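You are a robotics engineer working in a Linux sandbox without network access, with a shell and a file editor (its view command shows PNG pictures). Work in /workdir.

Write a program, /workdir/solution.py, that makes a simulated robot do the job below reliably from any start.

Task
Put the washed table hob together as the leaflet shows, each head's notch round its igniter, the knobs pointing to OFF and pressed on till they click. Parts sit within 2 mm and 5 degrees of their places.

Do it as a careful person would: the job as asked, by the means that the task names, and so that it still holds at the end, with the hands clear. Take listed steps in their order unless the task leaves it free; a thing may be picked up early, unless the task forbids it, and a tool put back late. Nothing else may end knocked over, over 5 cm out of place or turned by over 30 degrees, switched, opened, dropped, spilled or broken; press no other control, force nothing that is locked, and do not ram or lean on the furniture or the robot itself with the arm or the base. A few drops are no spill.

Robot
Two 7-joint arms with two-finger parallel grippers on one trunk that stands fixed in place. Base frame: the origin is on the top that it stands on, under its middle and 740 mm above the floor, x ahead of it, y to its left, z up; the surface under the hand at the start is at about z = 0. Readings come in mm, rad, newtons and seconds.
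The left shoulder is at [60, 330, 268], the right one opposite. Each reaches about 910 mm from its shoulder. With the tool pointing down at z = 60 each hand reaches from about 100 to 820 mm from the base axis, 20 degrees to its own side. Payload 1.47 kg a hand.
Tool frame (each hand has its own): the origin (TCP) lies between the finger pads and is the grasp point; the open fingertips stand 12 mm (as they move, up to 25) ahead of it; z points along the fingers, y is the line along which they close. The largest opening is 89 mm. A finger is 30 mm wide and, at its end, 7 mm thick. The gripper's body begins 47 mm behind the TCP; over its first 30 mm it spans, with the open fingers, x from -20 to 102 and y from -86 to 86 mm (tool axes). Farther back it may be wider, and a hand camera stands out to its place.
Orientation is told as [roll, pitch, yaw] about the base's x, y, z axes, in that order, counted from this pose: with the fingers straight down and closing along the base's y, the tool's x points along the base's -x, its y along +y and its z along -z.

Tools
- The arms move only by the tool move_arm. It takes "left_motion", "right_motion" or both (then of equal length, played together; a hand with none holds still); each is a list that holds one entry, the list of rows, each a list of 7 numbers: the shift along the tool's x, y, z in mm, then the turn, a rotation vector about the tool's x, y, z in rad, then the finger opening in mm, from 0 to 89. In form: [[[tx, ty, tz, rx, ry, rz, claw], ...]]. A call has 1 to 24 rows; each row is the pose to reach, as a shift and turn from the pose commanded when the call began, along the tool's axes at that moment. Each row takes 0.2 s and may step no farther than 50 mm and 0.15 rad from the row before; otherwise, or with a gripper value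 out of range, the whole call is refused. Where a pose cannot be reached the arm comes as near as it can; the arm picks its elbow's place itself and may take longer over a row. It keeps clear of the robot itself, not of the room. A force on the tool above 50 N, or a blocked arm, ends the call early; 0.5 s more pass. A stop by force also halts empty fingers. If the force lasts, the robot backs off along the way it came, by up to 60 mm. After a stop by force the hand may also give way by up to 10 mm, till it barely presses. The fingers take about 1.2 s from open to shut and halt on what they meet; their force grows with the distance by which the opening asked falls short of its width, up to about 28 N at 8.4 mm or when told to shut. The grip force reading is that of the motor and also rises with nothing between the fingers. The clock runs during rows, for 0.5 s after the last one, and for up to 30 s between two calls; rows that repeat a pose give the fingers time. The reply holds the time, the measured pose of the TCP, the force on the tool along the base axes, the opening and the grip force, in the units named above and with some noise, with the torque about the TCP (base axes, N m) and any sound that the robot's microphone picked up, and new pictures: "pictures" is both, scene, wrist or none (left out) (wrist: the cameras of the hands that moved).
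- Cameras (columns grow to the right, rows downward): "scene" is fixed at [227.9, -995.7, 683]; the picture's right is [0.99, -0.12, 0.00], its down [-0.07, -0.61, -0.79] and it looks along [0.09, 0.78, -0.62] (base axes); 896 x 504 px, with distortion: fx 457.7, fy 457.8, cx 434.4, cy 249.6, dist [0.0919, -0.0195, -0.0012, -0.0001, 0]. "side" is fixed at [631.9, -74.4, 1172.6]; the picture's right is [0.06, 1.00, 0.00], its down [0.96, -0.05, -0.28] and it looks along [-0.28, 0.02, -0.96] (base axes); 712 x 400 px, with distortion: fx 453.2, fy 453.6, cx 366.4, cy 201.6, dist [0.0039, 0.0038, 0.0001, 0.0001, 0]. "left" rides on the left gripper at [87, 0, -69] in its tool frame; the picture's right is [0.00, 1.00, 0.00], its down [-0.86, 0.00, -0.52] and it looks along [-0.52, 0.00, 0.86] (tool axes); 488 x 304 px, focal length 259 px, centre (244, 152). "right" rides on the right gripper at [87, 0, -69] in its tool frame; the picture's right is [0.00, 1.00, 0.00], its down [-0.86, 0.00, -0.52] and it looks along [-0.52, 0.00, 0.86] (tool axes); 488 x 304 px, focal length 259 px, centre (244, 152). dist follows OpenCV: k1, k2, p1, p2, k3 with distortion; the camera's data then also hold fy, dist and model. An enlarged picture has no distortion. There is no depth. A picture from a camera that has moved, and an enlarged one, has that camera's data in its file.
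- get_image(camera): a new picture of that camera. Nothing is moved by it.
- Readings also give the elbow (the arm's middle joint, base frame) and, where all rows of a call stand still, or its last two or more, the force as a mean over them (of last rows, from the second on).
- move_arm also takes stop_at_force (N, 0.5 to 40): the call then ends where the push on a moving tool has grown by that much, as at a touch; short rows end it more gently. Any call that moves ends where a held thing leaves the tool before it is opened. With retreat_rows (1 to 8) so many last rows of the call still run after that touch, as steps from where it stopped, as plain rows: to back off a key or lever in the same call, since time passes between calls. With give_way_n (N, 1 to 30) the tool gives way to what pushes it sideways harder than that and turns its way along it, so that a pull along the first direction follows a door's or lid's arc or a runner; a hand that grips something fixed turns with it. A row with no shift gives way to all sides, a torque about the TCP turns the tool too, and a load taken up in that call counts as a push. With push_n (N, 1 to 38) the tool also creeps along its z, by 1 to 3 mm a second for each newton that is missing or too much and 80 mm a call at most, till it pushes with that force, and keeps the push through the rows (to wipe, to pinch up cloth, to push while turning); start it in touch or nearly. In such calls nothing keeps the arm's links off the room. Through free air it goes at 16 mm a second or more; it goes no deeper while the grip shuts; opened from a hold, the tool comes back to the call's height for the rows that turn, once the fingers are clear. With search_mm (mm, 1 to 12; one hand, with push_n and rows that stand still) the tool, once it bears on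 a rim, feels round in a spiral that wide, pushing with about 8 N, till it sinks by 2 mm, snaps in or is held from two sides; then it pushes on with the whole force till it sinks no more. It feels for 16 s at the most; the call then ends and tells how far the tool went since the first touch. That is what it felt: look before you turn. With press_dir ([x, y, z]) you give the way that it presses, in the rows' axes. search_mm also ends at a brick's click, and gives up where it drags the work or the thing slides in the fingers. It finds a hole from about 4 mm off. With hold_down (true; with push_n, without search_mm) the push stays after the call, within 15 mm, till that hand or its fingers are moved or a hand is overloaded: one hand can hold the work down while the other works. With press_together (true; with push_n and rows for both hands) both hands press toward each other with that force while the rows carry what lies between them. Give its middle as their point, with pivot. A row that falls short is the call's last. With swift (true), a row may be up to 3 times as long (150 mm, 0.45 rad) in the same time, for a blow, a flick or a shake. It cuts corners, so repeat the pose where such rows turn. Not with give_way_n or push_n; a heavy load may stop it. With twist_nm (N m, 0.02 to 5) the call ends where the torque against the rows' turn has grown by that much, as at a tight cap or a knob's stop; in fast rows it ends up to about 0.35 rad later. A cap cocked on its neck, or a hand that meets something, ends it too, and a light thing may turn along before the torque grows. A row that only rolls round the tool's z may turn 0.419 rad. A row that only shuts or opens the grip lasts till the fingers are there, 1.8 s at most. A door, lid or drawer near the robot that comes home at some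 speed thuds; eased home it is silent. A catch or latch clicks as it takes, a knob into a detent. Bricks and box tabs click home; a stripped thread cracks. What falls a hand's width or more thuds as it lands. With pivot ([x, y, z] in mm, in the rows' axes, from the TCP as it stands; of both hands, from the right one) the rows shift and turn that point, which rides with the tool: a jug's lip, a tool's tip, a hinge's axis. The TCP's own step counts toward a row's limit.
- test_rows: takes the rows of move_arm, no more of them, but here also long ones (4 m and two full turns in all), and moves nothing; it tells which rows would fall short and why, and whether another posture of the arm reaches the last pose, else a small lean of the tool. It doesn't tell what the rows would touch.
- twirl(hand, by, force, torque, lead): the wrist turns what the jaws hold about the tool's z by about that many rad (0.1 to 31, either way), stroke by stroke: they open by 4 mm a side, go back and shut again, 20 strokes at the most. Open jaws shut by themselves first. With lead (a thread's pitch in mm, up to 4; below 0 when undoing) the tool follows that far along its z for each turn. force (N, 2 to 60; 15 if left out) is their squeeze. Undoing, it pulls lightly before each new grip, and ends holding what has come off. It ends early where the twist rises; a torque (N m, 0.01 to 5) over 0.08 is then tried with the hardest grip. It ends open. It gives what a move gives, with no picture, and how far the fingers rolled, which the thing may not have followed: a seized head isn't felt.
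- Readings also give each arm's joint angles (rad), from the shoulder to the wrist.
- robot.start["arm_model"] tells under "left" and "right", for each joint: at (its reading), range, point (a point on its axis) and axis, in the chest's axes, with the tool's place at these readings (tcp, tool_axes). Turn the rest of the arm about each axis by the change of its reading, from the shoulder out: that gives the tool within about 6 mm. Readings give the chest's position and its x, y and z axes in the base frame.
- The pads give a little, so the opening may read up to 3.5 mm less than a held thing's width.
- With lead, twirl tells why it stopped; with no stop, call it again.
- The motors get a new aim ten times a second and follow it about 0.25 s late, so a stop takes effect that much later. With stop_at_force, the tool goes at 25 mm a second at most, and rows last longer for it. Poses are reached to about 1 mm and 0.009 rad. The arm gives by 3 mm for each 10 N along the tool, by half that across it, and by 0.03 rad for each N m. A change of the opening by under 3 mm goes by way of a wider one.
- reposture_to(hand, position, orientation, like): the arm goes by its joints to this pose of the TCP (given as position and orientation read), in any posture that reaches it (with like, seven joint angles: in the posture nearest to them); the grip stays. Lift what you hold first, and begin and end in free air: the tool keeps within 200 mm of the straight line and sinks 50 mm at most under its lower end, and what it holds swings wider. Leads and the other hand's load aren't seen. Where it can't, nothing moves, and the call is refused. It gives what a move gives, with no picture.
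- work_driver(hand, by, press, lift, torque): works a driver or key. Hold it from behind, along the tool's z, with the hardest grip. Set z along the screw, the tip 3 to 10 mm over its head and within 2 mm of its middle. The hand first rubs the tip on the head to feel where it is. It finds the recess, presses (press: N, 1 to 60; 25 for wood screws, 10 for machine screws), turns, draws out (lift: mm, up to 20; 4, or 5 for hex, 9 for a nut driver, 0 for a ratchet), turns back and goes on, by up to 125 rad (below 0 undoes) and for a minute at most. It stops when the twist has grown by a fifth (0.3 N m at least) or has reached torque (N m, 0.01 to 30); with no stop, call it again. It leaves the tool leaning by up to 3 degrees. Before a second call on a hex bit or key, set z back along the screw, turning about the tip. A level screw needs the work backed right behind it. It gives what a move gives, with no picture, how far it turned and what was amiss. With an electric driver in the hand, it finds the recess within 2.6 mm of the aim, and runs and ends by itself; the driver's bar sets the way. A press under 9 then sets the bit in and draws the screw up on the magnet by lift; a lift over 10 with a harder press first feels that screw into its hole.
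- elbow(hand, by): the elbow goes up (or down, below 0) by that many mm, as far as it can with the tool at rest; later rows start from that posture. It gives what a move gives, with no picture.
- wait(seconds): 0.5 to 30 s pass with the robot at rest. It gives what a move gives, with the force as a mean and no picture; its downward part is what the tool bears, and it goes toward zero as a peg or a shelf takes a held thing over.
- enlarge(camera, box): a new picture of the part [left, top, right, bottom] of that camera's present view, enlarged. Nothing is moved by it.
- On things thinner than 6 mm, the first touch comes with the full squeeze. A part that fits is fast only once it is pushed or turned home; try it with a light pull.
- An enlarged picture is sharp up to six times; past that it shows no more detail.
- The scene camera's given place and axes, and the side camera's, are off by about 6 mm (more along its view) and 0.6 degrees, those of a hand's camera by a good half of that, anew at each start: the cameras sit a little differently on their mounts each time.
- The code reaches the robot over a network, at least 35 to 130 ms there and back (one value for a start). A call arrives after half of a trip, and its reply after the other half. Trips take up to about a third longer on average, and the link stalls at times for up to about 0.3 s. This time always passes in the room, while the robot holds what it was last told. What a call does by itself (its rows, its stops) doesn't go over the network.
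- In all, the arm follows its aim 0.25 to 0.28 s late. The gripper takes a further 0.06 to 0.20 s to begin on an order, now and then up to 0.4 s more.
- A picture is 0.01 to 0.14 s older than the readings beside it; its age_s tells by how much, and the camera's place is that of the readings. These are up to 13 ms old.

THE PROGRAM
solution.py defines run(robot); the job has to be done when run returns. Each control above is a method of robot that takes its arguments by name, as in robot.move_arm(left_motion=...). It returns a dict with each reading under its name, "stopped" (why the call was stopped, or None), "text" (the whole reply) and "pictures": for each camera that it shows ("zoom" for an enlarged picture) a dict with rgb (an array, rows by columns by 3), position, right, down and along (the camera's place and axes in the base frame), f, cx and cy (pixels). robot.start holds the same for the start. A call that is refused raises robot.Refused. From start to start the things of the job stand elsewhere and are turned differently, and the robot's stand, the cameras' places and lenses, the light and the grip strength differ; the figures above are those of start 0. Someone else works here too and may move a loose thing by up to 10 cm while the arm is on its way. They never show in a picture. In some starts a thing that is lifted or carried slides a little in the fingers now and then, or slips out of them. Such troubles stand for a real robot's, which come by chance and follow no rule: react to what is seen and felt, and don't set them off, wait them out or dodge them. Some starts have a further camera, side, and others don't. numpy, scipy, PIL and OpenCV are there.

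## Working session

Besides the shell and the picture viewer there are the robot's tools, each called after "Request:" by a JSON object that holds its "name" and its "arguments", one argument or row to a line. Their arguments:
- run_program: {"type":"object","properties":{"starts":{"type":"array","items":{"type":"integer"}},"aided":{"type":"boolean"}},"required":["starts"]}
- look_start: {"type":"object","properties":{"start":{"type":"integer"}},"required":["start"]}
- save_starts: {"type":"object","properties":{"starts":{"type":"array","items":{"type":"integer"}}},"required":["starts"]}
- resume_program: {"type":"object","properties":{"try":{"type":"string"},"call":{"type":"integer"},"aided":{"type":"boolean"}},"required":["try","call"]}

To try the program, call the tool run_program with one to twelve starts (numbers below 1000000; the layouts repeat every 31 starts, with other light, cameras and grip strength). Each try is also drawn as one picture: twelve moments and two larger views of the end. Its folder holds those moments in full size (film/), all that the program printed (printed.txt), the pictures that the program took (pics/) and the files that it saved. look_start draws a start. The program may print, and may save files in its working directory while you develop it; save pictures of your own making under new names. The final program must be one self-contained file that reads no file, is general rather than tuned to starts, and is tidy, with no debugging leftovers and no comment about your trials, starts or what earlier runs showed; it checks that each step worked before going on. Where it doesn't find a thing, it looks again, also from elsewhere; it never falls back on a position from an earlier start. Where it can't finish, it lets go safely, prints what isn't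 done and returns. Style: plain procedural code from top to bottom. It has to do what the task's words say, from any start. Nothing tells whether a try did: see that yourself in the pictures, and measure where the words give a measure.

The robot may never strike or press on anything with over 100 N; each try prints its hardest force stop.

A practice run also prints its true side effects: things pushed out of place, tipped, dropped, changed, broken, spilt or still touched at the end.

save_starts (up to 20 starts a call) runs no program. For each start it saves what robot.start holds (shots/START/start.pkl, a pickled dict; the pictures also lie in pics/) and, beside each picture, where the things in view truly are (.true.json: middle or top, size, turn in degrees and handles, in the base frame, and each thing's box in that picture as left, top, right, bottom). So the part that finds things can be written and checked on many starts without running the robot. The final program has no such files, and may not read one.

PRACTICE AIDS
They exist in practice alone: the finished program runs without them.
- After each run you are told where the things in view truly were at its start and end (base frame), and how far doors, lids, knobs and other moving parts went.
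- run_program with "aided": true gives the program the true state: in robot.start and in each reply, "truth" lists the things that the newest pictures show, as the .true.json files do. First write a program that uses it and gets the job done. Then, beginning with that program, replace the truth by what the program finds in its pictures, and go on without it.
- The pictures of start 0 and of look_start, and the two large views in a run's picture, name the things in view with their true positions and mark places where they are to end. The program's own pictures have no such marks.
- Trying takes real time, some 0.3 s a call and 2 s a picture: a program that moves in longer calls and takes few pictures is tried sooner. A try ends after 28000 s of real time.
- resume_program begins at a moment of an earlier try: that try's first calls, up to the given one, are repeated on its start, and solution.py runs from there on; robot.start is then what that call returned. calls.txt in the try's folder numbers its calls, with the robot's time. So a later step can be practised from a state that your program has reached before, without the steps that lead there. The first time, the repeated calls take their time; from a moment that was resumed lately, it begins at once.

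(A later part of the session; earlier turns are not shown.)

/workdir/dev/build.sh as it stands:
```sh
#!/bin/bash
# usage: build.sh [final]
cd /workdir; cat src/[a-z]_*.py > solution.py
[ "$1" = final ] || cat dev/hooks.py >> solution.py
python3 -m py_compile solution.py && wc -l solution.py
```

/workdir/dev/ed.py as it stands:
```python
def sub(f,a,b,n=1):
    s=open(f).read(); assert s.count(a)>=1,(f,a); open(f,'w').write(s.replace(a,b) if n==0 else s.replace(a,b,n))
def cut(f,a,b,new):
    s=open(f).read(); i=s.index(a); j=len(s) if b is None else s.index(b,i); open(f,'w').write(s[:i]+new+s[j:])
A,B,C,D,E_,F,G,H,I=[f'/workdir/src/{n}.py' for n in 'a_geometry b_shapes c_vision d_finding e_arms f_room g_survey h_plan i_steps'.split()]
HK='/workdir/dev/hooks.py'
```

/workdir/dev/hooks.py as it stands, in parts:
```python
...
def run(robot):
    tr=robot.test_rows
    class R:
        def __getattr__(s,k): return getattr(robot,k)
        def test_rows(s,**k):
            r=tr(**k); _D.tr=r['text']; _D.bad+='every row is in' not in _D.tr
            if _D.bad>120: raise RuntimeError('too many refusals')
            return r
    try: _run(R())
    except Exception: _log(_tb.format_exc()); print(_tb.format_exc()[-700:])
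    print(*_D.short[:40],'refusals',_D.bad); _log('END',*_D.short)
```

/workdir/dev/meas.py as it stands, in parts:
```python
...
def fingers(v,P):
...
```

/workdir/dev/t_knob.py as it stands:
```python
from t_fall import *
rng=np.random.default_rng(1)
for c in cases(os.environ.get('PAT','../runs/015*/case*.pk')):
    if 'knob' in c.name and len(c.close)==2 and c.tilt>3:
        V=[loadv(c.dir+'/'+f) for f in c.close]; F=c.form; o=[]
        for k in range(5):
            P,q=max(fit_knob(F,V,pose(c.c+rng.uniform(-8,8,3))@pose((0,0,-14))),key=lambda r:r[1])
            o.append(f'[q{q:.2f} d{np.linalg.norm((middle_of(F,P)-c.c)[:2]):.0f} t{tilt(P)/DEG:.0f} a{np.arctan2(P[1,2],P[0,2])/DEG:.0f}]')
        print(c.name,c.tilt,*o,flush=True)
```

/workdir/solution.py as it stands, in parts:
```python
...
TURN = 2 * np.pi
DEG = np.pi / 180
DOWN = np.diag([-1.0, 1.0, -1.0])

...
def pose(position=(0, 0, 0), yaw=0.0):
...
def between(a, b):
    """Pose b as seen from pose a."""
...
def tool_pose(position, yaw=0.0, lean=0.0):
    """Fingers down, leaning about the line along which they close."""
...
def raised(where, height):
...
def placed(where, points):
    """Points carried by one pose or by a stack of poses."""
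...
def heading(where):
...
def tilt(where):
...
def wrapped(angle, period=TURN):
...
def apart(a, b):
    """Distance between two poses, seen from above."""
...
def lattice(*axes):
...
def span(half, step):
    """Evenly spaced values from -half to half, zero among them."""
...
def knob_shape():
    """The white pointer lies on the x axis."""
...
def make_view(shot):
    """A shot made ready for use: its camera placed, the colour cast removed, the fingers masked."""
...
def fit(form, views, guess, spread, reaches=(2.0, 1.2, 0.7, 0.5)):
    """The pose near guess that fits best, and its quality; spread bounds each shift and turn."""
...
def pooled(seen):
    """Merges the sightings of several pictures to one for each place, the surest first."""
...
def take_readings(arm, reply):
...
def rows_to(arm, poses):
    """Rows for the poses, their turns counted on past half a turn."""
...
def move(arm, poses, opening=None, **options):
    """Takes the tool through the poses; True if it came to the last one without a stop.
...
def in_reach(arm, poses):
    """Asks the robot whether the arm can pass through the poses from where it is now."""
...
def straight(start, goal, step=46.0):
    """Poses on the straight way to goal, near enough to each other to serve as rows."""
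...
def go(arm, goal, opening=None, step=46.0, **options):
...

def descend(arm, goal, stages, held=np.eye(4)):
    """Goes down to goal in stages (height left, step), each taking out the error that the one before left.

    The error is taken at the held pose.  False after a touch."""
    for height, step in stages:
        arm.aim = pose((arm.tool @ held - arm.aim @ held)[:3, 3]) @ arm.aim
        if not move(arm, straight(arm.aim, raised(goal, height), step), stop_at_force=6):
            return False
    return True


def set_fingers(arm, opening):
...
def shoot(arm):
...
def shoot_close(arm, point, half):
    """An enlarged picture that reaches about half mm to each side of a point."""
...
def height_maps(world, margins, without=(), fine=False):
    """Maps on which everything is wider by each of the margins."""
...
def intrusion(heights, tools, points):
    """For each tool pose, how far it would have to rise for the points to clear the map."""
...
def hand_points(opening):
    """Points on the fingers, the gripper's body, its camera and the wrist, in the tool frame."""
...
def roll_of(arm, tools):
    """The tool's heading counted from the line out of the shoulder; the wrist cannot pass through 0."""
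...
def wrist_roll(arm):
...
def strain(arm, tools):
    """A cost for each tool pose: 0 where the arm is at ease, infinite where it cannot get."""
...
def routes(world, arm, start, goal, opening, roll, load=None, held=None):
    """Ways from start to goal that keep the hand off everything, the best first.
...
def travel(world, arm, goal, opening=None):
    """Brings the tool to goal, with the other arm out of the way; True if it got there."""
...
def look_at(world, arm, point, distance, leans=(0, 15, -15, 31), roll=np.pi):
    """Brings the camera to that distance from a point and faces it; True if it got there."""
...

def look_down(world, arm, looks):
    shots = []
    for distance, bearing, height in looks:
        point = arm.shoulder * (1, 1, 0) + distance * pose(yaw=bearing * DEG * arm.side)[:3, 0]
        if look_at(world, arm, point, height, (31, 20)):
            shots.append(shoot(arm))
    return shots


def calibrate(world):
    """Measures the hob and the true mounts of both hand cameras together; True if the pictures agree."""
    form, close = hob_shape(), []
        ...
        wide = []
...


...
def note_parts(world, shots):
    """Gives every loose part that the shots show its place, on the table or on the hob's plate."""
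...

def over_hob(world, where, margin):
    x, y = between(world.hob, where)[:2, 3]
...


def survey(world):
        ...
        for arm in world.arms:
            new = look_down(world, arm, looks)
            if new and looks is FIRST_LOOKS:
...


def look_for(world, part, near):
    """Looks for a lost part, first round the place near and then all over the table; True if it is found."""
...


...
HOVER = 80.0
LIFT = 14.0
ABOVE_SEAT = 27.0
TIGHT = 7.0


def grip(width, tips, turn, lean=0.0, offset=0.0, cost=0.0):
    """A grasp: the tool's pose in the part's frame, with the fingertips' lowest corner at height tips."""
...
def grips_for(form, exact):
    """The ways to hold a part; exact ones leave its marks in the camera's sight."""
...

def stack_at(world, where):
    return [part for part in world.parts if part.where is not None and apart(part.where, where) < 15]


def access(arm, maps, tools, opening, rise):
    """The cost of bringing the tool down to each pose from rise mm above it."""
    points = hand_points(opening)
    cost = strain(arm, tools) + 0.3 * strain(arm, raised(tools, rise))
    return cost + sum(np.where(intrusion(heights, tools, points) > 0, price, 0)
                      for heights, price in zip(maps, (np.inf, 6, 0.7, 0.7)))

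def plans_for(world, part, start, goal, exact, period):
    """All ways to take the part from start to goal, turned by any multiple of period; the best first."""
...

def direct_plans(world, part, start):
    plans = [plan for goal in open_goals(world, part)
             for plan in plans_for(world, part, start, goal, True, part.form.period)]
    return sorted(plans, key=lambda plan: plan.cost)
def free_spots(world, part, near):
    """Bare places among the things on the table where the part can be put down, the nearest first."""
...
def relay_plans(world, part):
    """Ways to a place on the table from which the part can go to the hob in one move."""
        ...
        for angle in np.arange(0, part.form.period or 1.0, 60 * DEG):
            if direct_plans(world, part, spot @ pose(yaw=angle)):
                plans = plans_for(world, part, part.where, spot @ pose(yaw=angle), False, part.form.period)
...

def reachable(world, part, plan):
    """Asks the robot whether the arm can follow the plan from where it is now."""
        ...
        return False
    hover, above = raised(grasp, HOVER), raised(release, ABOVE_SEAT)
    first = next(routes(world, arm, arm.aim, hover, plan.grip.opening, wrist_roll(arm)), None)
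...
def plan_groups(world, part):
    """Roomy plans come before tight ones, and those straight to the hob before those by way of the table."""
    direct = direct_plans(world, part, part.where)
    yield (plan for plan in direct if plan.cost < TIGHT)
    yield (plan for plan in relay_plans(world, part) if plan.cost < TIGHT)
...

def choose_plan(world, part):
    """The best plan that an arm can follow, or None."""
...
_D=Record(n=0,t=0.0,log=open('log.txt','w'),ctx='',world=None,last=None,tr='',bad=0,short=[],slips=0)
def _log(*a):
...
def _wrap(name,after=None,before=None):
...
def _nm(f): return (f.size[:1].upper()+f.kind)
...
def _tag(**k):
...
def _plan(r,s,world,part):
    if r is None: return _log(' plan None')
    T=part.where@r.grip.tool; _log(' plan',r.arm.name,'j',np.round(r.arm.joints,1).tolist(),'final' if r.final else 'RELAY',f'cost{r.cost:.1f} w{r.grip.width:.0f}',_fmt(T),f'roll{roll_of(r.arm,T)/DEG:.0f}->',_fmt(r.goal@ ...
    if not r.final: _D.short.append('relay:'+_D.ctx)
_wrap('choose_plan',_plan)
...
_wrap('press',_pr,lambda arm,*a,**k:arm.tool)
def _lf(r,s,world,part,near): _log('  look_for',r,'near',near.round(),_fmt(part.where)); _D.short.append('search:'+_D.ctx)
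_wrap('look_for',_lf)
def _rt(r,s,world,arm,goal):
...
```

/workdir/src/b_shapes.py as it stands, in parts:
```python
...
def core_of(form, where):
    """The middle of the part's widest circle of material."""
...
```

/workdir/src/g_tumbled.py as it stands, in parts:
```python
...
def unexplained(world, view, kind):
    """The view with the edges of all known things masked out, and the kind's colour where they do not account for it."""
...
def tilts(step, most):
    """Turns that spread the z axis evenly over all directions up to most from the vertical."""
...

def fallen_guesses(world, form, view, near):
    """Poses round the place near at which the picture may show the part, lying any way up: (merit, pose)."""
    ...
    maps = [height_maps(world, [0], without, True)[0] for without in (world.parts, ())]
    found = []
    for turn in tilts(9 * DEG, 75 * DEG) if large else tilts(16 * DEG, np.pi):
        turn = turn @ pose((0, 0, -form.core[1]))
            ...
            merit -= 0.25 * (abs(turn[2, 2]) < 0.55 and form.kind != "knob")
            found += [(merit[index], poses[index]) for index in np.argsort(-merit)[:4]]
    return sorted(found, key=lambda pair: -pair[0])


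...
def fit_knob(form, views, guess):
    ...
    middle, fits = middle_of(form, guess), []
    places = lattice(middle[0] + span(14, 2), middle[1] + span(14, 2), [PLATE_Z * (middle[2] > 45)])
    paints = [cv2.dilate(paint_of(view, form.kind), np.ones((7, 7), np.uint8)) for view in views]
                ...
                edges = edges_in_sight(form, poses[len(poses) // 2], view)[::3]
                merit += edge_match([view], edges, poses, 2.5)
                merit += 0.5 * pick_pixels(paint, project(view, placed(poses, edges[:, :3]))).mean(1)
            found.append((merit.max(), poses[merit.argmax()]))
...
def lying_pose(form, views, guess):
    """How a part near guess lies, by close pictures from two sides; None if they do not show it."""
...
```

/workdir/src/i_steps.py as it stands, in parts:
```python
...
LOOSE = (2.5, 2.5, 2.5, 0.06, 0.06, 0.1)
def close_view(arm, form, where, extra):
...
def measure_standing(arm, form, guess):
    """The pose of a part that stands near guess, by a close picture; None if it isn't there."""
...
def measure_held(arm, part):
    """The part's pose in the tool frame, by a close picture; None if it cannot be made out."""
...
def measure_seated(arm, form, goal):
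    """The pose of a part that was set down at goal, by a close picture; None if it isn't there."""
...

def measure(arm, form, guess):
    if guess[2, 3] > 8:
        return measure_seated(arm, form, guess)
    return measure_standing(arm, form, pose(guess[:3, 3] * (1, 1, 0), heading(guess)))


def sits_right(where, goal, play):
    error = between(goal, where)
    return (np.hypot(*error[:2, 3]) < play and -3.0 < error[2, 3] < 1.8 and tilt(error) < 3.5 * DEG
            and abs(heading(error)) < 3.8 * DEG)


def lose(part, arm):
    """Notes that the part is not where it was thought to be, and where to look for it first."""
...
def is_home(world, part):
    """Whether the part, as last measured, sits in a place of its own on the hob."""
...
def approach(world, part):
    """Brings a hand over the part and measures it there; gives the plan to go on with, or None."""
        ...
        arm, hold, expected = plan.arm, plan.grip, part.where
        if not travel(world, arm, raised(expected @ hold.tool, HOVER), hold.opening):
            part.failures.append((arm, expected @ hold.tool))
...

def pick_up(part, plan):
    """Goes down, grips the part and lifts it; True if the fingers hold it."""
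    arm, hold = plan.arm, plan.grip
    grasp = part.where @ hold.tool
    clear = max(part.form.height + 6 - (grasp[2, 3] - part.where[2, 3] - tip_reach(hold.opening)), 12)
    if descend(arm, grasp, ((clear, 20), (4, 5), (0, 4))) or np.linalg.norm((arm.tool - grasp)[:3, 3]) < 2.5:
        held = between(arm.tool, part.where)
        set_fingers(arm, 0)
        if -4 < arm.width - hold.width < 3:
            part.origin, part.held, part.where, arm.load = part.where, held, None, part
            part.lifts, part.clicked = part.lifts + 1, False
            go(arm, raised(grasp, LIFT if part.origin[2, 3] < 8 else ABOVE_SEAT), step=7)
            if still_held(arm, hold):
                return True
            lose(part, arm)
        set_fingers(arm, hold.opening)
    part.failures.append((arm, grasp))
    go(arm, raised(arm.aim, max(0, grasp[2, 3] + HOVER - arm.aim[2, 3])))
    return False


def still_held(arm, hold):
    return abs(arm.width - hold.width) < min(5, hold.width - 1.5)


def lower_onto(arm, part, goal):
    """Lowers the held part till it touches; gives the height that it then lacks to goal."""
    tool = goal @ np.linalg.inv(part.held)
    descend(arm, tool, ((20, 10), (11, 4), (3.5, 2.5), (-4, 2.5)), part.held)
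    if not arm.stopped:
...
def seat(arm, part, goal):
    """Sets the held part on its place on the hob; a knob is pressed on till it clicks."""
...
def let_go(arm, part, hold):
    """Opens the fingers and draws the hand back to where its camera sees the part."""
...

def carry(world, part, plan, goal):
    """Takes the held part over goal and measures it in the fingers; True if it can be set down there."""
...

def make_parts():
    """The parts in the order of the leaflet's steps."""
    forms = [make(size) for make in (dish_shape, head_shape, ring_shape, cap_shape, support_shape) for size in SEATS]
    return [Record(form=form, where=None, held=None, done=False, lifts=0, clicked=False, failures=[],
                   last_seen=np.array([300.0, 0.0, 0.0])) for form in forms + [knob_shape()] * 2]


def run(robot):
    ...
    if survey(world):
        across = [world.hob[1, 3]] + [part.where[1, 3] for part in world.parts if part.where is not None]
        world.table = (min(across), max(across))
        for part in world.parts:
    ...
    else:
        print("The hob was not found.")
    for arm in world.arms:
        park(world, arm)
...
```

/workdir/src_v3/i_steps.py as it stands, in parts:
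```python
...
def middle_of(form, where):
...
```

```bash
cd /workdir/dev; cp ../src/g_tumbled.py /tmp/g0.py; for v in "s/merit += 0.5 \* pick/merit += 1.5 * pick/" "s/edges, poses, 2.5)/edges, poses, 1.5)/;s/merit += 0.5 \* pick/merit += 1.0 * pick/" "s/edges, poses, 2.5)/edges, poses, 1.5)/;s/span(14, 2)/span(13.5, 1.5)/g;s/merit += 0.5 \* pick/merit += 1.5 * pick/"; do sed "$v" /tmp/g0.py > ../src/g_tumbled.py; echo "$v"; python3 t_knob.py; done; cp /tmp/g0.py ../src/g_tumbled.py
```

```text
s/merit += 0.5 \* pick/merit += 1.5 * pick/
0:knob 125 [q0.62 d0 t127 a69] [q0.59 d0 t125 a69] [q0.59 d0 t125 a69] [q0.61 d0 t127 a69] [q0.59 d0 t125 a69]
14:knob 92 [q0.56 d0 t93 a45] [q0.54 d0 t93 a45] [q0.51 d0 t93 a45] [q0.52 d1 t93 a45] [q0.54 d0 t93 a45]
19:knob 125 [q0.60 d1 t127 a99] [q0.62 d1 t125 a98] [q0.61 d1 t127 a99] [q0.62 d1 t127 a99] [q0.60 d1 t127 a99]
2:knob 125 [q0.59 d1 t125 a-60] [q0.60 d1 t125 a-60] [q0.59 d1 t125 a-60] [q0.60 d1 t125 a-60] [q0.60 d1 t125 a-60]
9:knob 125 [q0.52 d1 t127 a1] [q0.50 d1 t127 a1] [q0.53 d0 t125 a2] [q0.52 d0 t125 a2] [q0.54 d0 t125 a2]
s/edges, poses, 2.5)/edges, poses, 1.5)/;s/merit += 0.5 \* pick/merit += 1.0 * pick/
0:knob 125 [q0.62 d0 t127 a69] [q0.59 d0 t125 a69] [q0.59 d0 t125 a69] [q0.60 d0 t125 a69] [q0.59 d0 t125 a69]
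14:knob 92 [q0.56 d0 t93 a45] [q0.54 d0 t93 a45] [q0.51 d0 t93 a45] [q0.52 d1 t93 a45] [q0.54 d0 t93 a45]
19:knob 125 [q0.60 d1 t127 a99] [q0.62 d1 t125 a98] [q0.61 d1 t127 a99] [q0.62 d1 t127 a99] [q0.60 d1 t127 a99]
2:knob 125 [q0.59 d1 t125 a-60] [q0.60 d1 t125 a-60] [q0.59 d1 t125 a-60] [q0.60 d1 t125 a-60] [q0.60 d1 t125 a-60]
9:knob 125 [q0.52 d1 t127 a1] [q0.53 d0 t125 a2] [q0.53 d0 t125 a2] [q0.52 d0 t125 a2] [q0.54 d0 t125 a2]
s/edges, poses, 2.5)/edges, poses, 1.5)/;s/span(14, 2)/span(13.5, 1.5)/g;s/merit += 0.5 \* pick/merit += 1.5 * pick/
0:knob 125 [q0.62 d0 t127 a69] [q0.57 d0 t125 a69] [q0.59 d0 t125 a69] [q0.61 d0 t127 a69] [q0.58 d0 t125 a69]
14:knob 92 [q0.57 d0 t93 a45] [q0.54 d1 t93 a45] [q0.52 d0 t93 a45] [q0.56 d0 t93 a45] [q0.54 d0 t93 a45]
19:knob 125 [q0.60 d1 t127 a99] [q0.62 d1 t127 a99] [q0.61 d1 t127 a99] [q0.61 d1 t127 a99] [q0.61 d1 t127 a99]
2:knob 125 [q0.59 d1 t125 a-60] [q0.60 d1 t125 a-60] [q0.59 d1 t125 a-60] [q0.59 d1 t125 a-60] [q0.60 d1 t125 a-60]
9:knob 125 [q0.55 d0 t125 a2] [q0.55 d0 t125 a2] [q0.53 d0 t125 a2] [q0.54 d0 t125 a2] [q0.54 d0 t125 a2]
```

```bash
cd /workdir; cp -r src src_v4pre; python3 - <<'EOF'
exec(open('/workdir/dev/ed.py').read())
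T='/workdir/src/g_tumbled.py'
sub(T,"edges, poses, 2.5)\n                merit += 0.5 * pick","edges, poses, 2.0)\n                merit += 1.2 * pick")
# ---- wide search
cut(T,'def fallen_guesses(','''    found = []
    for turn in tilts(9''','''def fallen_sightings(world, form, view):
    """Poses round the middle of the picture at which it may show the part, lying any way up."""
    large, (bare, paint) = form.radius > 40, unexplained(world, view, form.kind)
    peaks = cv2.dilate(paint, np.ones((3, 3), np.uint8))
    eye, ray = view.camera[:3, 3], view.camera[:3, 2]
    near = eye - ray * eye[2] / ray[2]
    spots = near + lattice(span(180, 4), span(180, 4), [0])
    maps = [height_maps(world, [0], without, True)[0] for without in (world.parts, ())]
''')
sub(T,'''            found += [(merit[index], poses[index]) for index in np.argsort(-merit)[:4]]
    return sorted(found, key=lambda pair: -pair[0])
''','''            found += [Record(form=form, where=poses[k], merit=merit[k]) for k in np.argsort(-merit)[:4] if merit[k] > 0.8]
    return pooled(found)
''')
s=open(T).read()
s=s.rstrip('\n')+'''


def inspect(world, part, guess):
    """Looks closely from two sides at what lies at guess; gives its pose if it is that part, else None."""
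    form, middle, views = part.form, middle_of(part.form, guess), []
    part.where = guess
    for arm in nearest_first(world, middle):
        for roll in (130, 230):
            if len(views) < 2 and look_at(world, arm, middle, 190, (15, 0, 31), roll * DEG):
                views.append(make_view(shoot_close(arm, middle, form.radius + 25)))
    part.where = None
    where = lying_pose(form, views, guess) if views else None
    if where is None or any(other.form is form for other in stack_at(world, where)):
        return None
    if tilt(where) < 4 * DEG and where[2, 3] < 4:
        return pose(where[:3, 3] * (1, 1, 0), heading(where))
    return where


def nearest_first(world, point):
    return sorted(world.arms, key=lambda arm: np.linalg.norm(point[:2] - arm.shoulder[:2]))


def look_round(world, point):
    """Pictures of one place from several sides."""
    near, far = nearest_first(world, point)
    for arm, roll, leans in ((near, 180, (31, 15, 0)), (near, 90, (15, 31, 0)), (near, 270, (15, 31, 0)), (far, 180, (15, 31, 0))):
        if look_at(world, arm, point * (1, 1, 0), 360, leans, roll * DEG):
            yield shoot(arm)


def look_for(world, part):
    """Looks for a lost part round the place where it was last seen, then all over the table; True if it is found.

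    A part that has been lifted may have fallen any way up, so it gets a close look even if it seems to stand."""
    searches = [look_round(world, part.last_seen)]
    searches += [look_down(world, arm, looks)
                 for looks in (FIRST_LOOKS, MORE_LOOKS) for arm in nearest_first(world, part.last_seen)]
    for search in searches:
        shots = []
        for shot in search:
            shots.append(shot)
            note_parts(world, [shot])
            if part.where is not None:
                guess = part.where
                where = inspect(world, part, guess) if part.lifts else None
                part.where = guess if where is None else where
                return True
        seen = [one for shot in shots for one in fallen_sightings(world, part.form, make_view(shot))]
        for one in pooled(seen)[:3]:
            part.where = inspect(world, part, one.where) if one.weight > 0.95 else None
            if part.where is not None:
                return True
    return False


'''
open(T,'w').write(s)
cut(G,'def look_for(',None,'')
cut(G,'def look_down(','def calibrate','''def look_down(world, arm, looks):
    """Pictures of the table from those of the places that the arm can reach."""
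    for distance, bearing, height in looks:
        point = arm.shoulder * (1, 1, 0) + distance * pose(yaw=bearing * DEG * arm.side)[:3, 0]
        if look_at(world, arm, point, height, (31, 20)):
            yield shoot(arm)


''')
sub(G,"new = look_down(world, arm, looks)","new = list(look_down(world, arm, looks))")
sub(H,'''def stack_at(world, where):
    return [part for part in world.parts if part.where is not None and apart(part.where, where) < 15]


''','')
sub(G,'''def over_hob(''','''def stack_at(world, where):
    """The parts that are at that place, from the bottom up."""
    return [part for part in world.parts if part.where is not None and apart(part.where, where) < 15]


def over_hob(''')

# ---- planning
sub(H,'''def access(arm, maps, tools, opening, rise):
    """The cost of bringing the tool down to each pose from rise mm above it."""
    points = hand_points(opening)
    cost = strain(arm, tools) + 0.3 * strain(arm, raised(tools, rise))
''','''def way_out(where, tool):
    """The direction in which the tool leaves a part: up if the part stands upright, else back along the fingers."""
    return UP if tilt(where) < LEANING else -tool[:3, 2]


def hover_over(where, hold):
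    return pose(HOVER * way_out(where, where @ hold.tool)) @ where @ hold.tool


def access(arm, maps, tools, before, opening):
    """The cost of bringing the tool to each pose from the pose before it."""
    points = hand_points(opening)
    cost = strain(arm, tools) + 0.3 * strain(arm, before)
''')
cut(H,'def plans_for(','def direct_plans','''def maps_round(world, part, where):
    return height_maps(world, (0, 5, 15, 27), [part] + stack_at(world, where), True)


def pick_cost(arm, maps, part, start, hold):
    """The cost of taking the part at start by that grip; what has failed before costs more."""
    tool = start @ hold.tool
    cost = hold.cost + 0.3 * arm.parked + float(access(arm, maps, tool, hover_over(start, hold), hold.opening))
    cost += 0.1 * abs(wrapped(heading(tool) - heading(arm.aim)))
    return cost + sum(2.0 for other, failed in part.failures
                      if other is arm and abs(wrapped(heading(tool) - heading(failed))) < 25 * DEG)


def plans_for(world, part, start, goal, purpose):
    """All ways to take the part from start to goal, or to a pose that looks the same; the best first."""
    at_start, at_goal = maps_round(world, part, start), maps_round(world, part, goal)
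    goals = np.array([goal @ pose(yaw=angle) for angle in np.arange(0, TURN - 0.01, part.form.period or 15 * DEG)])
    plans = []
    for arm in world.arms:
        for hold in grips_for(part.form, purpose == "seat"):
            cost = pick_cost(arm, at_start, part, start, hold)
            if np.isfinite(cost):
                tools = goals @ hold.tool
                costs = access(arm, at_goal, tools, raised(tools, ABOVE_SEAT), hold.opening - 5)
                costs += 0.1 * abs(roll_of(arm, tools) - roll_of(arm, start @ hold.tool))
                costs += 3.0 * part.stuck.count((arm.name, purpose))
                if np.isfinite(costs.min()):
                    plans.append(Record(arm=arm, grip=hold, goal=goals[costs.argmin()], purpose=purpose,
                                        cost=cost + costs.min()))
    return sorted(plans, key=lambda plan: plan.cost)


''')
sub(H,"plans_for(world, part, start, goal, True, part.form.period)]",'plans_for(world, part, start, goal, "seat")]')
cut(H,'''            if direct_plans(world, part, spot @ pose(yaw=angle)):''','def reachable','''            onward = direct_plans(world, part, spot @ pose(yaw=angle))
            for plan in plans_for(world, part, part.where, spot @ pose(yaw=angle), "relay")[:3] if onward else ():
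                plan.cost = max(plan.cost, onward[0].cost)
                yield plan


def righting_grips(form, where):
    """Grips across the level diameter of a small part that lies on its side or back, each with the lean to let go at.

    Where no lean of the tool would tip the part onto its base, it is only moved to where there is more room."""
    x, y, z = core_of(form, where)
    tips = max(z - 8, placed(where, form.edges[:, :3])[:, 2].min() + 2, 2)
    for turn in np.arctan2(where[1, 2], where[0, 2]) + np.arange(0, 360, 15) * DEG:
        for lean in np.array([-36, -33, -28, -15, 0, 15, 27]) * DEG:
            hold = grip(2 * form.radius, tips, turn, lean)
            hold.tool = between(where, pose((x, y, 0)) @ hold.tool)
            if abs(hold.tool[2, 1]) < 0.14:
                leans = np.arange(0, 81, 4) * DEG
                left = [tilt(tool_pose((0, 0, 0), 0, angle) @ np.linalg.inv(hold.tool)) for angle in leans]
                tipping = min(left) < (45 if form.kind == "knob" else 73) * DEG
                hold.cost = 2 * min(left) if tipping else 12 + abs(lean)
                yield hold, leans[np.argmin(left)] if tipping else lean


def righting_plans(world, part):
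    """Ways to let a tumbled part go over a bare place, turned so far that it tips onto its base.

    The fingers then point across the arm, which keeps the wrist high."""
    at_start, (wide,) = maps_round(world, part, part.where), height_maps(world, [45], [part])
    spots = np.array(free_spots(world, part, part.where)[:80]).reshape(-1, 4, 4)[:, :3, 3]
    plans = []
    for hold, lean in righting_grips(part.form, part.where):
        tool = tool_pose((0, 0, 0), 0, lean)
        points = np.vstack([hand_points(89), placed(np.linalg.inv(hold.tool), part.form.edges[::4, :3])])
        tool = raised(tool, 4 - placed(tool, points)[:, 2].min())
        for arm in world.arms:
            cost = pick_cost(arm, at_start, part, part.where, hold)
            if np.isfinite(cost) and len(spots):
                bearings = np.arctan2(spots[:, 1] - arm.shoulder[1], spots[:, 0] - arm.shoulder[0])
                tools = np.array([pose(spot, bearing + roll) @ tool
                                  for spot, bearing in zip(spots, bearings) for roll in (90 * DEG, 270 * DEG)])
                costs = strain(arm, tools) + 0.002 * np.linalg.norm(tools[:, :3, 3] - part.where[:3, 3], axis=1)
                costs[intrusion(wide, tools, points) > 0] = np.inf
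                plans += [Record(arm=arm, grip=hold, goal=tools[k] @ np.linalg.inv(hold.tool), purpose="tip",
                                 cost=cost + costs[k]) for k in np.argsort(costs)[:9:4] if np.isfinite(costs[k])]
    return sorted(plans, key=lambda plan: plan.cost)


''')
sub(H,"hover, above = raised(grasp, HOVER), raised(release, ABOVE_SEAT)","hover, above = hover_over(part.where, plan.grip), raised(release, ABOVE_SEAT)")
cut(H,'''    direct = direct_plans(world, part, part.where)
    yield''','def choose_plan','''    if tilt(part.where) < 75 * DEG:
        direct = direct_plans(world, part, part.where)
        yield (plan for plan in direct if plan.cost < TIGHT)
        yield (plan for plan in relay_plans(world, part) if plan.cost < TIGHT)
        yield (plan for plan in direct if plan.cost >= TIGHT)
        yield (plan for plan in relay_plans(world, part) if plan.cost >= TIGHT)
    if tilt(part.where) > LEANING and part.form.radius < 40:
        yield righting_plans(world, part)


''')
sub(H,"TIGHT = 7.0\n","TIGHT = 7.0\nLEANING = 12 * DEG\n")
sub(A,"DOWN = np.diag","UP = np.array([0.0, 0.0, 1.0])\nDOWN = np.diag")
sub(E_,'''def descend(arm, goal, stages, held=np.eye(4)):
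    """Goes down to goal in stages (height left, step), each taking out the error that the one before left.
''','''def descend(arm, goal, stages, up=UP, held=np.eye(4)):
    """Goes down to goal in stages (height left, step), each taking out the error that the one before left.
''')
sub(E_,"straight(arm.aim, raised(goal, height), step), stop_at_force=6)","straight(arm.aim, pose(height * up) @ goal, step), stop_at_force=6)")

# ---- steps
cut(I,'def measure(arm','def sits_right','''def measure(arm, form, guess):
    """The pose of a part near guess; one that has tumbled is only checked, as one picture tells too little of it."""
    if tilt(guess) > LEANING:
        where, quality = fit(form, [close_view(arm, form, guess, 14)], guess, LOOSE)
        return guess if quality > 0.33 and apart(where, guess) < 6 else None
    if guess[2, 3] > 8 or tilt(guess) > 4 * DEG:
        return measure_seated(arm, form, guess)
    return measure_standing(arm, form, pose(guess[:3, 3] * (1, 1, 0), heading(guess)))


''')
sub(I,"if not travel(world, arm, raised(expected @ hold.tool, HOVER), hold.opening):","if not travel(world, arm, hover_over(expected, hold), hold.opening):")
cut(I,'def pick_up(','def still_held','''def pick_up(part, plan):
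    """Goes down, grips the part and lifts it; True if the fingers hold it."""
    arm, hold, start = plan.arm, plan.grip, part.where
    grasp = start @ hold.tool
    there = descend(arm, grasp, ((20, 20), (4, 5), (0, 4)), way_out(start, grasp))
    if there or np.linalg.norm((arm.tool - grasp)[:3, 3]) < 2.5:
        held = between(arm.tool, start)
        set_fingers(arm, 0)
        if -4 < arm.width - hold.width < 3:
            part.origin, part.held, part.where, arm.load = start, held, None, part
            part.lifts, part.clicked = part.lifts + 1, False
            go(arm, raised(grasp, LIFT if start[2, 3] < 8 else ABOVE_SEAT), step=7)
            if still_held(arm, hold):
                return True
            lose(part, arm)
        set_fingers(arm, hold.opening)
    part.failures.append((arm, grasp))
    go(arm, hover_over(start, hold))
    if tilt(start) > LEANING and part.where is not None:
        lose(part, arm)
    return False


''')
sub(I,"(-4, 2.5)), part.held)","(-4, 2.5)), held=part.held)")
cut(I,'def carry(','def make_parts','''def carry(world, part, plan):
    """Takes the held part over the plan's goal and measures it in the fingers; True if it can be set down there."""
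    arm = plan.arm
    if not travel(world, arm, raised(plan.goal @ plan.grip.tool, ABOVE_SEAT)):
        return False
    if plan.purpose == "tip":
        return True
    for rise in (0, 25):
        if rise:
            go(arm, raised(arm.aim, rise))
        held = measure_held(arm, part) if still_held(arm, plan.grip) else None
        if held is not None:
            part.held, tool = held, plan.goal @ np.linalg.inv(held)
            return tilt(between(tool, arm.aim)) < 4 * DEG or in_reach(arm, [raised(tool, 20), tool])
    return False


def put_down(world, part, plan):
    """Sets the held part down at the plan's goal, or else where it came from, and checks how it stands."""
    arm, hold, goal = plan.arm, plan.grip, plan.goal
    arrived = carry(world, part, plan)
    if not arrived and still_held(arm, hold):
        part.failures.append((arm, part.origin @ hold.tool))
        part.stuck.append((arm.name, plan.purpose))
        goal = part.origin
        if not travel(world, arm, raised(goal @ hold.tool, ABOVE_SEAT)):
            goal = raised(arm.aim @ part.held, -30)
    if not still_held(arm, hold):
        part.fell = True
        lose(part, arm)
        go(arm, raised(arm.aim, HOVER))
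        return
    if arrived and plan.purpose == "seat":
        seat(arm, part, goal)
    elif tilt(goal) > LEANING or plan.purpose == "tip":
        descend(arm, goal @ hold.tool, ((0, 5),))
    else:
        lower_onto(arm, part, goal)
    let_go(arm, part, hold)
    if tilt(goal) > LEANING or plan.purpose == "tip":
        lose(part, arm)
        return
    where = measure(arm, part.form, goal if arrived else part.where)
    if where is None:
        part.failures.append((arm, goal @ hold.tool))
    else:
        part.where = where
        part.done = is_home(world, part)


def put_on_hob(world, part):
    """Works on one part until it sits in its place; True if it does."""
    while not part.done and part.attempts < 14:
        part.attempts += 1
        if part.where is None and not look_for(world, part):
            break
        plan = approach(world, part)
        if plan is not None and pick_up(part, plan):
            put_down(world, part, plan)
    return part.done


def check_others(world, fallen):
    """Looks at the parts that a falling one may have hit; any that has shifted is to be done again."""
    for part in world.parts:
        if part is not fallen and part.done and not part.clicked and stack_at(world, part.where)[-1] is part:
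            middle = middle_of(part.form, part.where)
            arm = next((arm for arm in nearest_first(world, middle) if look_at(world, arm, middle, 170)), None)
            if arm is not None:
                where = measure_seated(arm, part.form, part.where)
                part.done = where is not None and sits_right(where, part.where, 1.5)


''')
sub(I,'''    return [Record(form=form, where=None, held=None, done=False, lifts=0, clicked=False, failures=[],
                   last_seen=np.array([300.0, 0.0, 0.0])) for form in forms + [knob_shape()] * 2]
''','''    return [Record(form=form, where=None, held=None, done=False, clicked=False, fell=False, lifts=0, attempts=0,
                   failures=[], stuck=[], last_seen=np.array([300.0, 0.0, 0.0])) for form in forms + [knob_shape()] * 2]


def assemble(world):
    """Puts the parts on in the leaflet's order, and stops at one that cannot be done."""
    across = [world.hob[1, 3]] + [part.where[1, 3] for part in world.parts if part.where is not None]
    world.table = (min(across), max(across))
    while not all(part.done for part in world.parts):
        part = next(part for part in world.parts if not part.done)
        if not put_on_hob(world, part):
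            return
        if part.fell:
            part.fell = False
            check_others(world, part)
''')
cut(I,'''        across = [world.hob[1, 3]] + [part.where[1, 3] for part in world.parts if part.where is not None]
        world.table''','''    else:
        print("The hob was not''','''        assemble(world)
''')
# ---- hooks
sub(HK,"'final' if r.final else 'RELAY'","r.purpose")
sub(HK,"if not r.final: _D.short.append('relay:'+_D.ctx)","if r.purpose!='seat': _D.short.append(r.purpose+':'+_D.ctx)")
cut(HK,"def _lf(","_wrap('look_for'","""def _lf(r,s,world,part): _log('  look_for',r,'near',part.last_seen.round(),_fmt2(part.where)); _D.short.append('search:'+_D.ctx)
def _fmt2(T): return 'None' if T is None else f'({T[0,3]:.1f},{T[1,3]:.1f},{T[2,3]:.1f} tilt{tilt(T)/DEG:.0f} az{np.arctan2(T[1,2],T[0,2])/DEG:.0f})'
def _ins(r,s,world,part,guess):
    _log('   inspect',_D.last[0],_fmt2(guess),'->',_fmt2(r),f'q{_D.lq:.2f}')
    if r is None or tilt(r)>LEANING: _D.short.append('insp:'+('None' if r is None else f't{tilt(r)/DEG:.0f}'))
    _tag(tag='inspect',kind=part.form.kind,size=part.form.size,guess=guess,fit=guess if r is None else r,q=_D.lq,ok=r is not None)
_wrap('inspect',_ins); _D.lq=0
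for _n in('fit_knob','fit_support','fit_round_part'): _wrap(_n,lambda r,s,*a:setattr(_D,'lq',max([x[1] for x in r],default=0)))
_wrap('fallen_sightings',lambda r,s,*a:_log('   fallen',*[f'{o.weight:.2f}{_fmt2(o.where)}' for o in r[:3]]))
_wrap('measure',lambda r,s,arm,form,guess:tilt(guess)>LEANING and _log('  lying check',_D.last[0],r is not None))
_wrap('check_others',lambda r,s,world,p:_log('  check_others',[_nm(q.form) for q in world.parts[:[x is p for x in world.parts].index(True)] if not q.done]))
""")
EOF
dev/build.sh; python3 -m pyflakes solution.py 2>/dev/null | head; sed -n '/^def assemble/,$p' src/i_steps.py
```

```text
1870 solution.py
def assemble(world):
    """Puts the parts on in the leaflet's order, and stops at one that cannot be done."""
    across = [world.hob[1, 3]] + [part.where[1, 3] for part in world.parts if part.where is not None]
    world.table = (min(across), max(across))
    while not all(part.done for part in world.parts):
        part = next(part for part in world.parts if not part.done)
        if not put_on_hob(world, part):
            return
        if part.fell:
            part.fell = False
            check_others(world, part)


def run(robot):
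    world = Record(arms=[make_arm(robot, "left"), make_arm(robot, "right")], parts=make_parts(),
                   hob=None, leaflet=None, empty=[])
    if survey(world):
        assemble(world)
    else:
        print("The hob was not found.")
    for arm in world.arms:
        park(world, arm)
    missing = [f"{part.form.size} {part.form.kind}".strip() for part in world.parts if not part.done]
    print("Not done: " + ", ".join(missing) + "." if missing else "The hob is put together.")
```

```bash
cd /workdir; cat > dev/drop2.py <<'EOF'

# ---- experiment: let each part go once on the way, to exercise the recovery
_fr=follow_route; _D.rng=None; _D.dropped=[]
def follow_route(world, arm, goal):
    part=arm.load
    if _D.rng is None: _D.rng=np.random.default_rng(int(abs(arm.robot.start['left_position'][0]*1000+arm.robot.start['right_position'][1]*77)))
    if part is None or any(p is part for p in _D.dropped) or goal[2,3]<75 or tilt(part.origin)>LEANING: return _fr(world,arm,goal)
    _D.dropped.append(part)
    way=next((w for w in routes(world,arm,arm.aim,goal,arm.width,wrist_roll(arm),part,part.held) if in_reach(arm,w)),None)
    if way is None: return _fr(world,arm,goal)
    edge=[k for k,T in enumerate(way) if over_hob(world,T@part.held,5)]
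    k=max((edge[0] if edge else len(way)-3)-int(_D.rng.integers(1,4)),0)
    if k>18:
        if not move(arm,way[:k-10]): return False
        way=way[k-10:]; k=10
    way=way[:min(22,k+6)]; rows=rows_to(arm,way)
    for r in rows[k:]: r[6]=89.0
    take_readings(arm,arm.robot.move_arm(**{arm.name+'_motion':[rows]})); arm.aim=arm.tool; arm.opening=89.0
    _log('  DROPPED',_D.ctx); _D.short.append('|DROP:'+_D.ctx)
    return False
EOF
sed -i 's/_D.short\[:40\]/_D.short[:90]/' dev/hooks.py; dev/build.sh; cat dev/drop2.py >> solution.py
```

```text
1870 solution.py
```

Request:
{"name": "run_program", "arguments": {
  "starts": [0,2,11,19]
}}

```text
start 0: the program ran to its end; ended at 1147 s after 669 calls; force stops 0; side effects: none; picture: runs/017_start0/film.png
truly, at the start (base frame, mm): table hob body middle [277.0, -73.0, 40.0], turned -2.0 degrees; large spill dish middle [256.0, 232.0, 8.0], turned 64.0 degrees; large burner head middle [220.0, -599.0, 12.0], turned 9.0 degrees; large flame ring middle [327.0, 387.0, 6.0], turned 126.0 degrees; large burner cap middle [524.0, -576.0, 8.0], turned 88.0 degrees; large pan support middle [416.0, -390.0, 28.0], turned -54.0 degrees; small spill dish middle [210.0, -299.0, 8.0], turned 7.0 degrees; small burner head middle [428.0, 359.0, 12.0], turned -54.0 degrees; small flame ring middle [274.0, -444.0, 6.0], turned 66.0 degrees; small burner cap middle [214.0, 364.0, 8.0], turned 88.0 degrees; small pan support middle [442.0, 185.0, 28.0], turned -117.0 degrees; hob knob middle [675.0, 128.0, 14.0], turned -32.0 degrees; hob knob middle [614.0, -528.0, 14.0], turned 142.0 degrees; table hob leaflet middle [657.0, -225.0, 133.0], turned -82.0 degrees
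truly, at the end (base frame, mm): table hob body middle [277.0, -73.0, 40.0], turned -2.0 degrees; large spill dish middle [192.0, -51.0, 70.0], turned -22.0 degrees; large burner head middle [192.0, -52.0, 75.0], turned -2.0 degrees; large flame ring middle [193.0, -52.0, 88.0], turned 40.0 degrees; large burner cap middle [192.0, -52.0, 96.0], turned 32.0 degrees; large pan support middle [251.0, -238.0, 64.0], turned -22.0 degrees; small spill dish middle [369.0, -58.0, 70.0], turned 120.0 degrees; small burner head middle [369.0, -57.0, 75.0], turned -2.0 degrees; small flame ring middle [369.0, -58.0, 88.0], turned 46.0 degrees; small burner cap middle [369.0, -58.0, 96.0], turned 17.0 degrees; small pan support middle [442.0, 185.0, 28.0], turned -117.0 degrees; hob knob middle [675.0, 128.0, 14.0], turned -32.0 degrees; hob knob middle [614.0, -528.0, 14.0], turned 142.0 degrees
Not done: large support, small support, knob, knob.
|DROP:Ldish insp:t31 search:Ldish Ldish:2picks |DROP:Sdish search:Sdish Sdish:2picks |DROP:Lhead search:Lhead Lhead:2picks SLIP:Shead |DROP:Shead search:Shead SLIP:Shead search:Shead Shead:3picks SLIP:Lring |DROP:Lring search:Lring Lring:2picks |DROP:Sring search:Sring search:Sring Sring:3picks |DROP:Lcap insp:t179 search:Lcap tip:Lcap search:Lcap Lcap:3picks |DROP:Scap search:Scap Scap:2picks |DROP:Lsupport insp:None insp:None search:Lsupport Lsupport:1picks:FAILED refusals 0

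start 2: the program ran to its end; ended at 710 s after 362 calls; force stops 0; side effects: none; picture: runs/017_start2/film.png
truly, at the start (base frame, mm): table hob body middle [340.0, -108.0, 40.0], turned -91.0 degrees; large spill dish middle [189.0, 162.0, 8.0], turned -75.0 degrees; large burner head middle [543.0, -446.0, 12.0], turned -63.0 degrees; large flame ring middle [382.0, 387.0, 6.0], turned -95.0 degrees; large burner cap middle [195.0, -611.0, 8.0], turned -163.0 degrees; large pan support middle [435.0, -607.0, 28.0], turned 169.0 degrees; small spill dish middle [373.0, -367.0, 8.0], turned 89.0 degrees; small burner head middle [322.0, 266.0, 12.0], turned -126.0 degrees; small flame ring middle [217.0, -349.0, 6.0], turned 171.0 degrees; small burner cap middle [187.0, 339.0, 8.0], turned 66.0 degrees; small pan support middle [506.0, 232.0, 28.0], turned 7.0 degrees; hob knob middle [272.0, 404.0, 14.0], turned -175.0 degrees; hob knob middle [534.0, -349.0, 14.0], turned 173.0 degrees; table hob leaflet middle [625.0, -75.0, 133.0], turned -91.0 degrees
truly, at the end (base frame, mm): table hob body middle [340.0, -108.0, 40.0], turned -91.0 degrees; large spill dish middle [360.0, -23.0, 70.0], turned -40.0 degrees; large burner head middle [480.0, -230.0, 28.0], turned -77.0 degrees; large flame ring middle [382.0, 387.0, 6.0], turned -95.0 degrees; large burner cap middle [195.0, -611.0, 8.0], turned -163.0 degrees; large pan support middle [435.0, -607.0, 28.0], turned 169.0 degrees; small spill dish middle [358.0, -201.0, 70.0], turned 118.0 degrees; small burner head middle [322.0, 266.0, 12.0], turned -126.0 degrees; small flame ring middle [217.0, -349.0, 6.0], turned 171.0 degrees; small burner cap middle [187.0,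 339.0, 8.0], turned 66.0 degrees; small pan support middle [506.0, 232.0, 28.0], turned 7.0 degrees; hob knob middle [272.0, 404.0, 14.0], turned -175.0 degrees; hob knob middle [534.0, -349.0, 14.0], turned 173.0 degrees
Not done: large head, small head, large ring, small ring, large cap, small cap, large support, small support, knob, knob.
|DROP:Ldish search:Ldish Ldish:2picks |DROP:Sdish search:Sdish Sdish:2picks |DROP:Lhead insp:None insp:None insp:None insp:None insp:None insp:None insp:None insp:None insp:None insp:None insp:None insp:None insp:None insp:None insp:None search:Lhead Lhead:1picks:FAILED refusals 0

start 11: the program ran to its end; ended at 1608 s after 869 calls; force stops 0; side effects: none; picture: runs/017_start11/film.png
truly, at the start (base frame, mm): table hob body middle [354.0, 225.0, 40.0], turned 10.0 degrees; large spill dish middle [134.0, 497.0, 8.0], turned 117.0 degrees; large burner head middle [303.0, -307.0, 12.0], turned 159.0 degrees; large flame ring middle [305.0, 468.0, 6.0], turned -78.0 degrees; large burner cap middle [585.0, -294.0, 8.0], turned -174.0 degrees; large pan support middle [442.0, -145.0, 28.0], turned -68.0 degrees; small spill dish middle [204.0, -71.0, 8.0], turned -41.0 degrees; small burner head middle [564.0, 620.0, 12.0], turned 150.0 degrees; small flame ring middle [300.0, -219.0, 6.0], turned 108.0 degrees; small burner cap middle [316.0, 541.0, 8.0], turned -92.0 degrees; small pan support middle [472.0, 467.0, 28.0], turned 99.0 degrees; hob knob middle [633.0, 413.0, 14.0], turned 175.0 degrees; hob knob middle [356.0, 29.0, 14.0], turned -109.0 degrees; table hob leaflet middle [662.0, 81.0, 133.0], turned -90.0 degrees
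truly, at the end (base frame, mm): table hob body middle [354.0, 225.0, 40.0], turned 10.0 degrees; large spill dish middle [267.0, 229.0, 70.0], turned -49.0 degrees; large burner head middle [266.0, 230.0, 75.0], turned 10.0 degrees; large flame ring middle [266.0, 230.0, 88.0], turned 150.0 degrees; large burner cap middle [266.0, 230.0, 96.0], turned -129.0 degrees; large pan support middle [267.0, 230.0, 90.0], turned 10.0 degrees; small spill dish middle [440.0, 261.0, 70.0], turned 15.0 degrees; small burner head middle [441.0, 261.0, 75.0], turned 10.0 degrees; small flame ring middle [441.0, 260.0, 88.0], turned 174.0 degrees; small burner cap middle [441.0, 260.0, 96.0], turned -146.0 degrees; small pan support middle [433.0, 383.0, 62.0], turned 103.0 degrees; hob knob middle [633.0, 413.0, 14.0], turned 175.0 degrees; hob knob middle [321.0, 13.0, 14.0], turned -109.0 degrees
Not done: small support, knob, knob.
|DROP:Ldish insp:t34 search:Ldish Ldish:2picks |DROP:Sdish search:Sdish Sdish:2picks |DROP:Lhead insp:t180 search:Lhead tip:Lhead search:Lhead Lhead:3picks |DROP:Shead insp:None insp:None insp:None insp:t180 search:Shead tip:Shead search:Shead Shead:3picks |DROP:Lring search:Lring Lring:2picks |DROP:Sring insp:None search:Sring Sring:2picks repost |DROP:Lcap search:Lcap Lcap:2picks |DROP:Scap insp:t179 search:Scap tip:Scap insp:t178 search:Scap tip:Scap insp:t90 search:Scap tip:Scap search:Scap Scap:5picks |DROP:Lsupport search:Lsupport Lsupport:2picks |DROP:Ssupport insp:None insp:None insp:None insp:None search:Ssupport Ssupport:1picks:FAILED refusals 0

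start 19: the program ran to its end; ended at 1552 s after 919 calls; force stops 0; side effects: none; picture: runs/017_start19/film.png
truly, at the start (base frame, mm): table hob body middle [344.0, 50.0, 40.0], turned -90.0 degrees; large spill dish middle [228.0, 490.0, 8.0], turned 76.0 degrees; large burner head middle [168.0, -253.0, 12.0], turned 143.0 degrees; large flame ring middle [113.0, 232.0, 6.0], turned 14.0 degrees; large burner cap middle [336.0, -399.0, 8.0], turned -163.0 degrees; large pan support middle [466.0, -226.0, 28.0], turned -68.0 degrees; small spill dish middle [289.0, -240.0, 8.0], turned -103.0 degrees; small burner head middle [627.0, 279.0, 12.0], turned -158.0 degrees; small flame ring middle [173.0, -337.0, 6.0], turned 160.0 degrees; small burner cap middle [349.0, 500.0, 8.0], turned 124.0 degrees; small pan support middle [393.0, 335.0, 28.0], turned -107.0 degrees; hob knob middle [555.0, 357.0, 14.0], turned 157.0 degrees; hob knob middle [571.0, -392.0, 14.0], turned -139.0 degrees; table hob leaflet middle [691.0, -26.0, 133.0], turned -90.0 degrees
truly, at the end (base frame, mm): table hob body middle [344.0, 50.0, 40.0], turned -90.0 degrees; large spill dish middle [363.0, 136.0, 70.0], turned -11.0 degrees; large burner head middle [363.0, 135.0, 75.0], turned -86.0 degrees; large flame ring middle [363.0, 135.0, 88.0], turned 95.0 degrees; large burner cap middle [363.0, 134.0, 96.0], turned -162.0 degrees; large pan support middle [363.0, 137.0, 90.0], turned 0.0 degrees; small spill dish middle [364.0, -42.0, 70.0], turned -73.0 degrees; small burner head middle [364.0, -42.0, 75.0], turned -91.0 degrees; small flame ring middle [363.0, -42.0, 88.0], turned 164.0 degrees; small burner cap middle [362.0, -42.0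, 96.0], turned 39.0 degrees; small pan support middle [364.0, -42.0, 90.0], turned -180.0 degrees; hob knob middle [246.0, -42.0, 79.0], turned -90.0 degrees; hob knob middle [465.0, 125.0, 14.0], turned -93.0 degrees
Not done: knob.
repost search:Ldish |DROP:Ldish search:Ldish Ldish:3picks |DROP:Sdish search:Sdish Sdish:2picks |DROP:Lhead insp:t179 search:Lhead tip:Lhead insp:t179 search:Lhead tip:Lhead search:Lhead Lhead:4picks |DROP:Shead search:Shead relay:Shead Shead:3picks |DROP:Lring search:Lring Lring:2picks |DROP:Sring search:Sring Sring:3picks |DROP:Lcap search:Lcap insp:None insp:None search:Lcap Lcap:3picks SLIP:Scap search:Scap SLIP:Scap search:Scap Scap:3picks |DROP:Lsupport insp:t16 search:Lsupport Lsupport:2picks |DROP:Ssupport search:Ssupport Ssupport:2picks |DROP:knob search:knob press:knob knob:2picks |DROP:knob search:knob knob:1picks:FAILED refusals 1
```

```bash
cd /workdir; tail -32 runs/017_start0/log.txt | cut -c1-230; echo; tail -14 runs/017_start19/log.txt | cut -c1-230
```

```text
 860.3   check_others []
 860.3 == Lsupport (415.7,-389.7,-0.0 y35.5 t0.0)
 860.3  plan right j [0.5, -0.6, 0.6, 2.7, 0.3, 1.0, -0.2] seat cost0.2 w38 (415.7,-389.7,69.3 y-144.5 t0.0) roll225-> (192.5,-51.6,131.3 y-91.9 t0.0) roll204
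 864.9   standing s115.pkl q0.75 (415.9,-389.4,0.0 y35.5 t0.0) vs guess [0.3 0.1 0.0 |0.0 0.0 -0.0]
 873.5   pick True w 38.2 j [-0.0, -0.1, -0.1, 2.6, -0.0, 0.6, -0.8]
 877.4   DROPPED Lsupport
 910.8    fallen 1.20(251.2,-221.7,42.3 tilt38 az-87)
 910.8    fallen 1.42(251.6,-221.1,42.3 tilt38 az-87)
 910.8    fallen 1.23(252.3,-221.4,42.3 tilt38 az-87) 0.85(302.2,-265.7,46.6 tilt43 az38)
 910.8    fallen 1.47(253.2,-221.2,42.3 tilt38 az-87)
 910.8    inspect s119.pkl (253.2,-221.2,42.3 tilt38 az-87) -> None q0.88
 957.4    fallen
 957.4    fallen
 957.4    fallen
 990.4    fallen
 990.4    fallen
 990.4    fallen
1044.1    fallen 1.34(251.9,-223.4,42.3 tilt38 az-87) 0.83(-35.9,-225.8,65.0 tilt73 az-178)
1044.1    fallen 1.34(250.4,-220.3,42.3 tilt38 az-87)
1044.1    fallen
1044.1    fallen
1044.1    fallen
1044.1    fallen
1044.1    inspect s131.pkl (250.4,-220.3,42.3 tilt38 az-87) -> None q0.88
1113.4    fallen
1113.4    fallen 0.80(277.2,61.1,64.9 tilt73 az-93)
1113.4    fallen
1113.4    fallen
1113.4    fallen
1113.4    fallen
1113.4   look_for False near [ 217. -115.  116.] None
1146.5 END |DROP:Ldish insp:t31 search:Ldish Ldish:2picks |DROP:Sdish search:Sdish Sdish:2picks |DROP:Lhead search:Lhead Lhead:2picks SLIP:Shead |DROP:Shead search:Shead SLIP:Shead search:Shead Shead:3picks SLIP:Lring |DROP:Lring 

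1513.4  plan None
1513.4  plan None
1513.4  plan None
1513.4  plan None
1513.4  plan None
1513.4  plan None
1513.4  plan None
1513.4  plan None
1513.4  plan None
1513.4  plan None
1513.4  plan None
1513.4  plan None
1513.4  plan None
1551.7 END repost search:Ldish |DROP:Ldish search:Ldish Ldish:3picks |DROP:Sdish search:Sdish Sdish:2picks |DROP:Lhead insp:t179 search:Lhead tip:Lhead insp:t179 search:Lhead tip:Lhead search:Lhead Lhead:4picks |DROP:Shead search:
```

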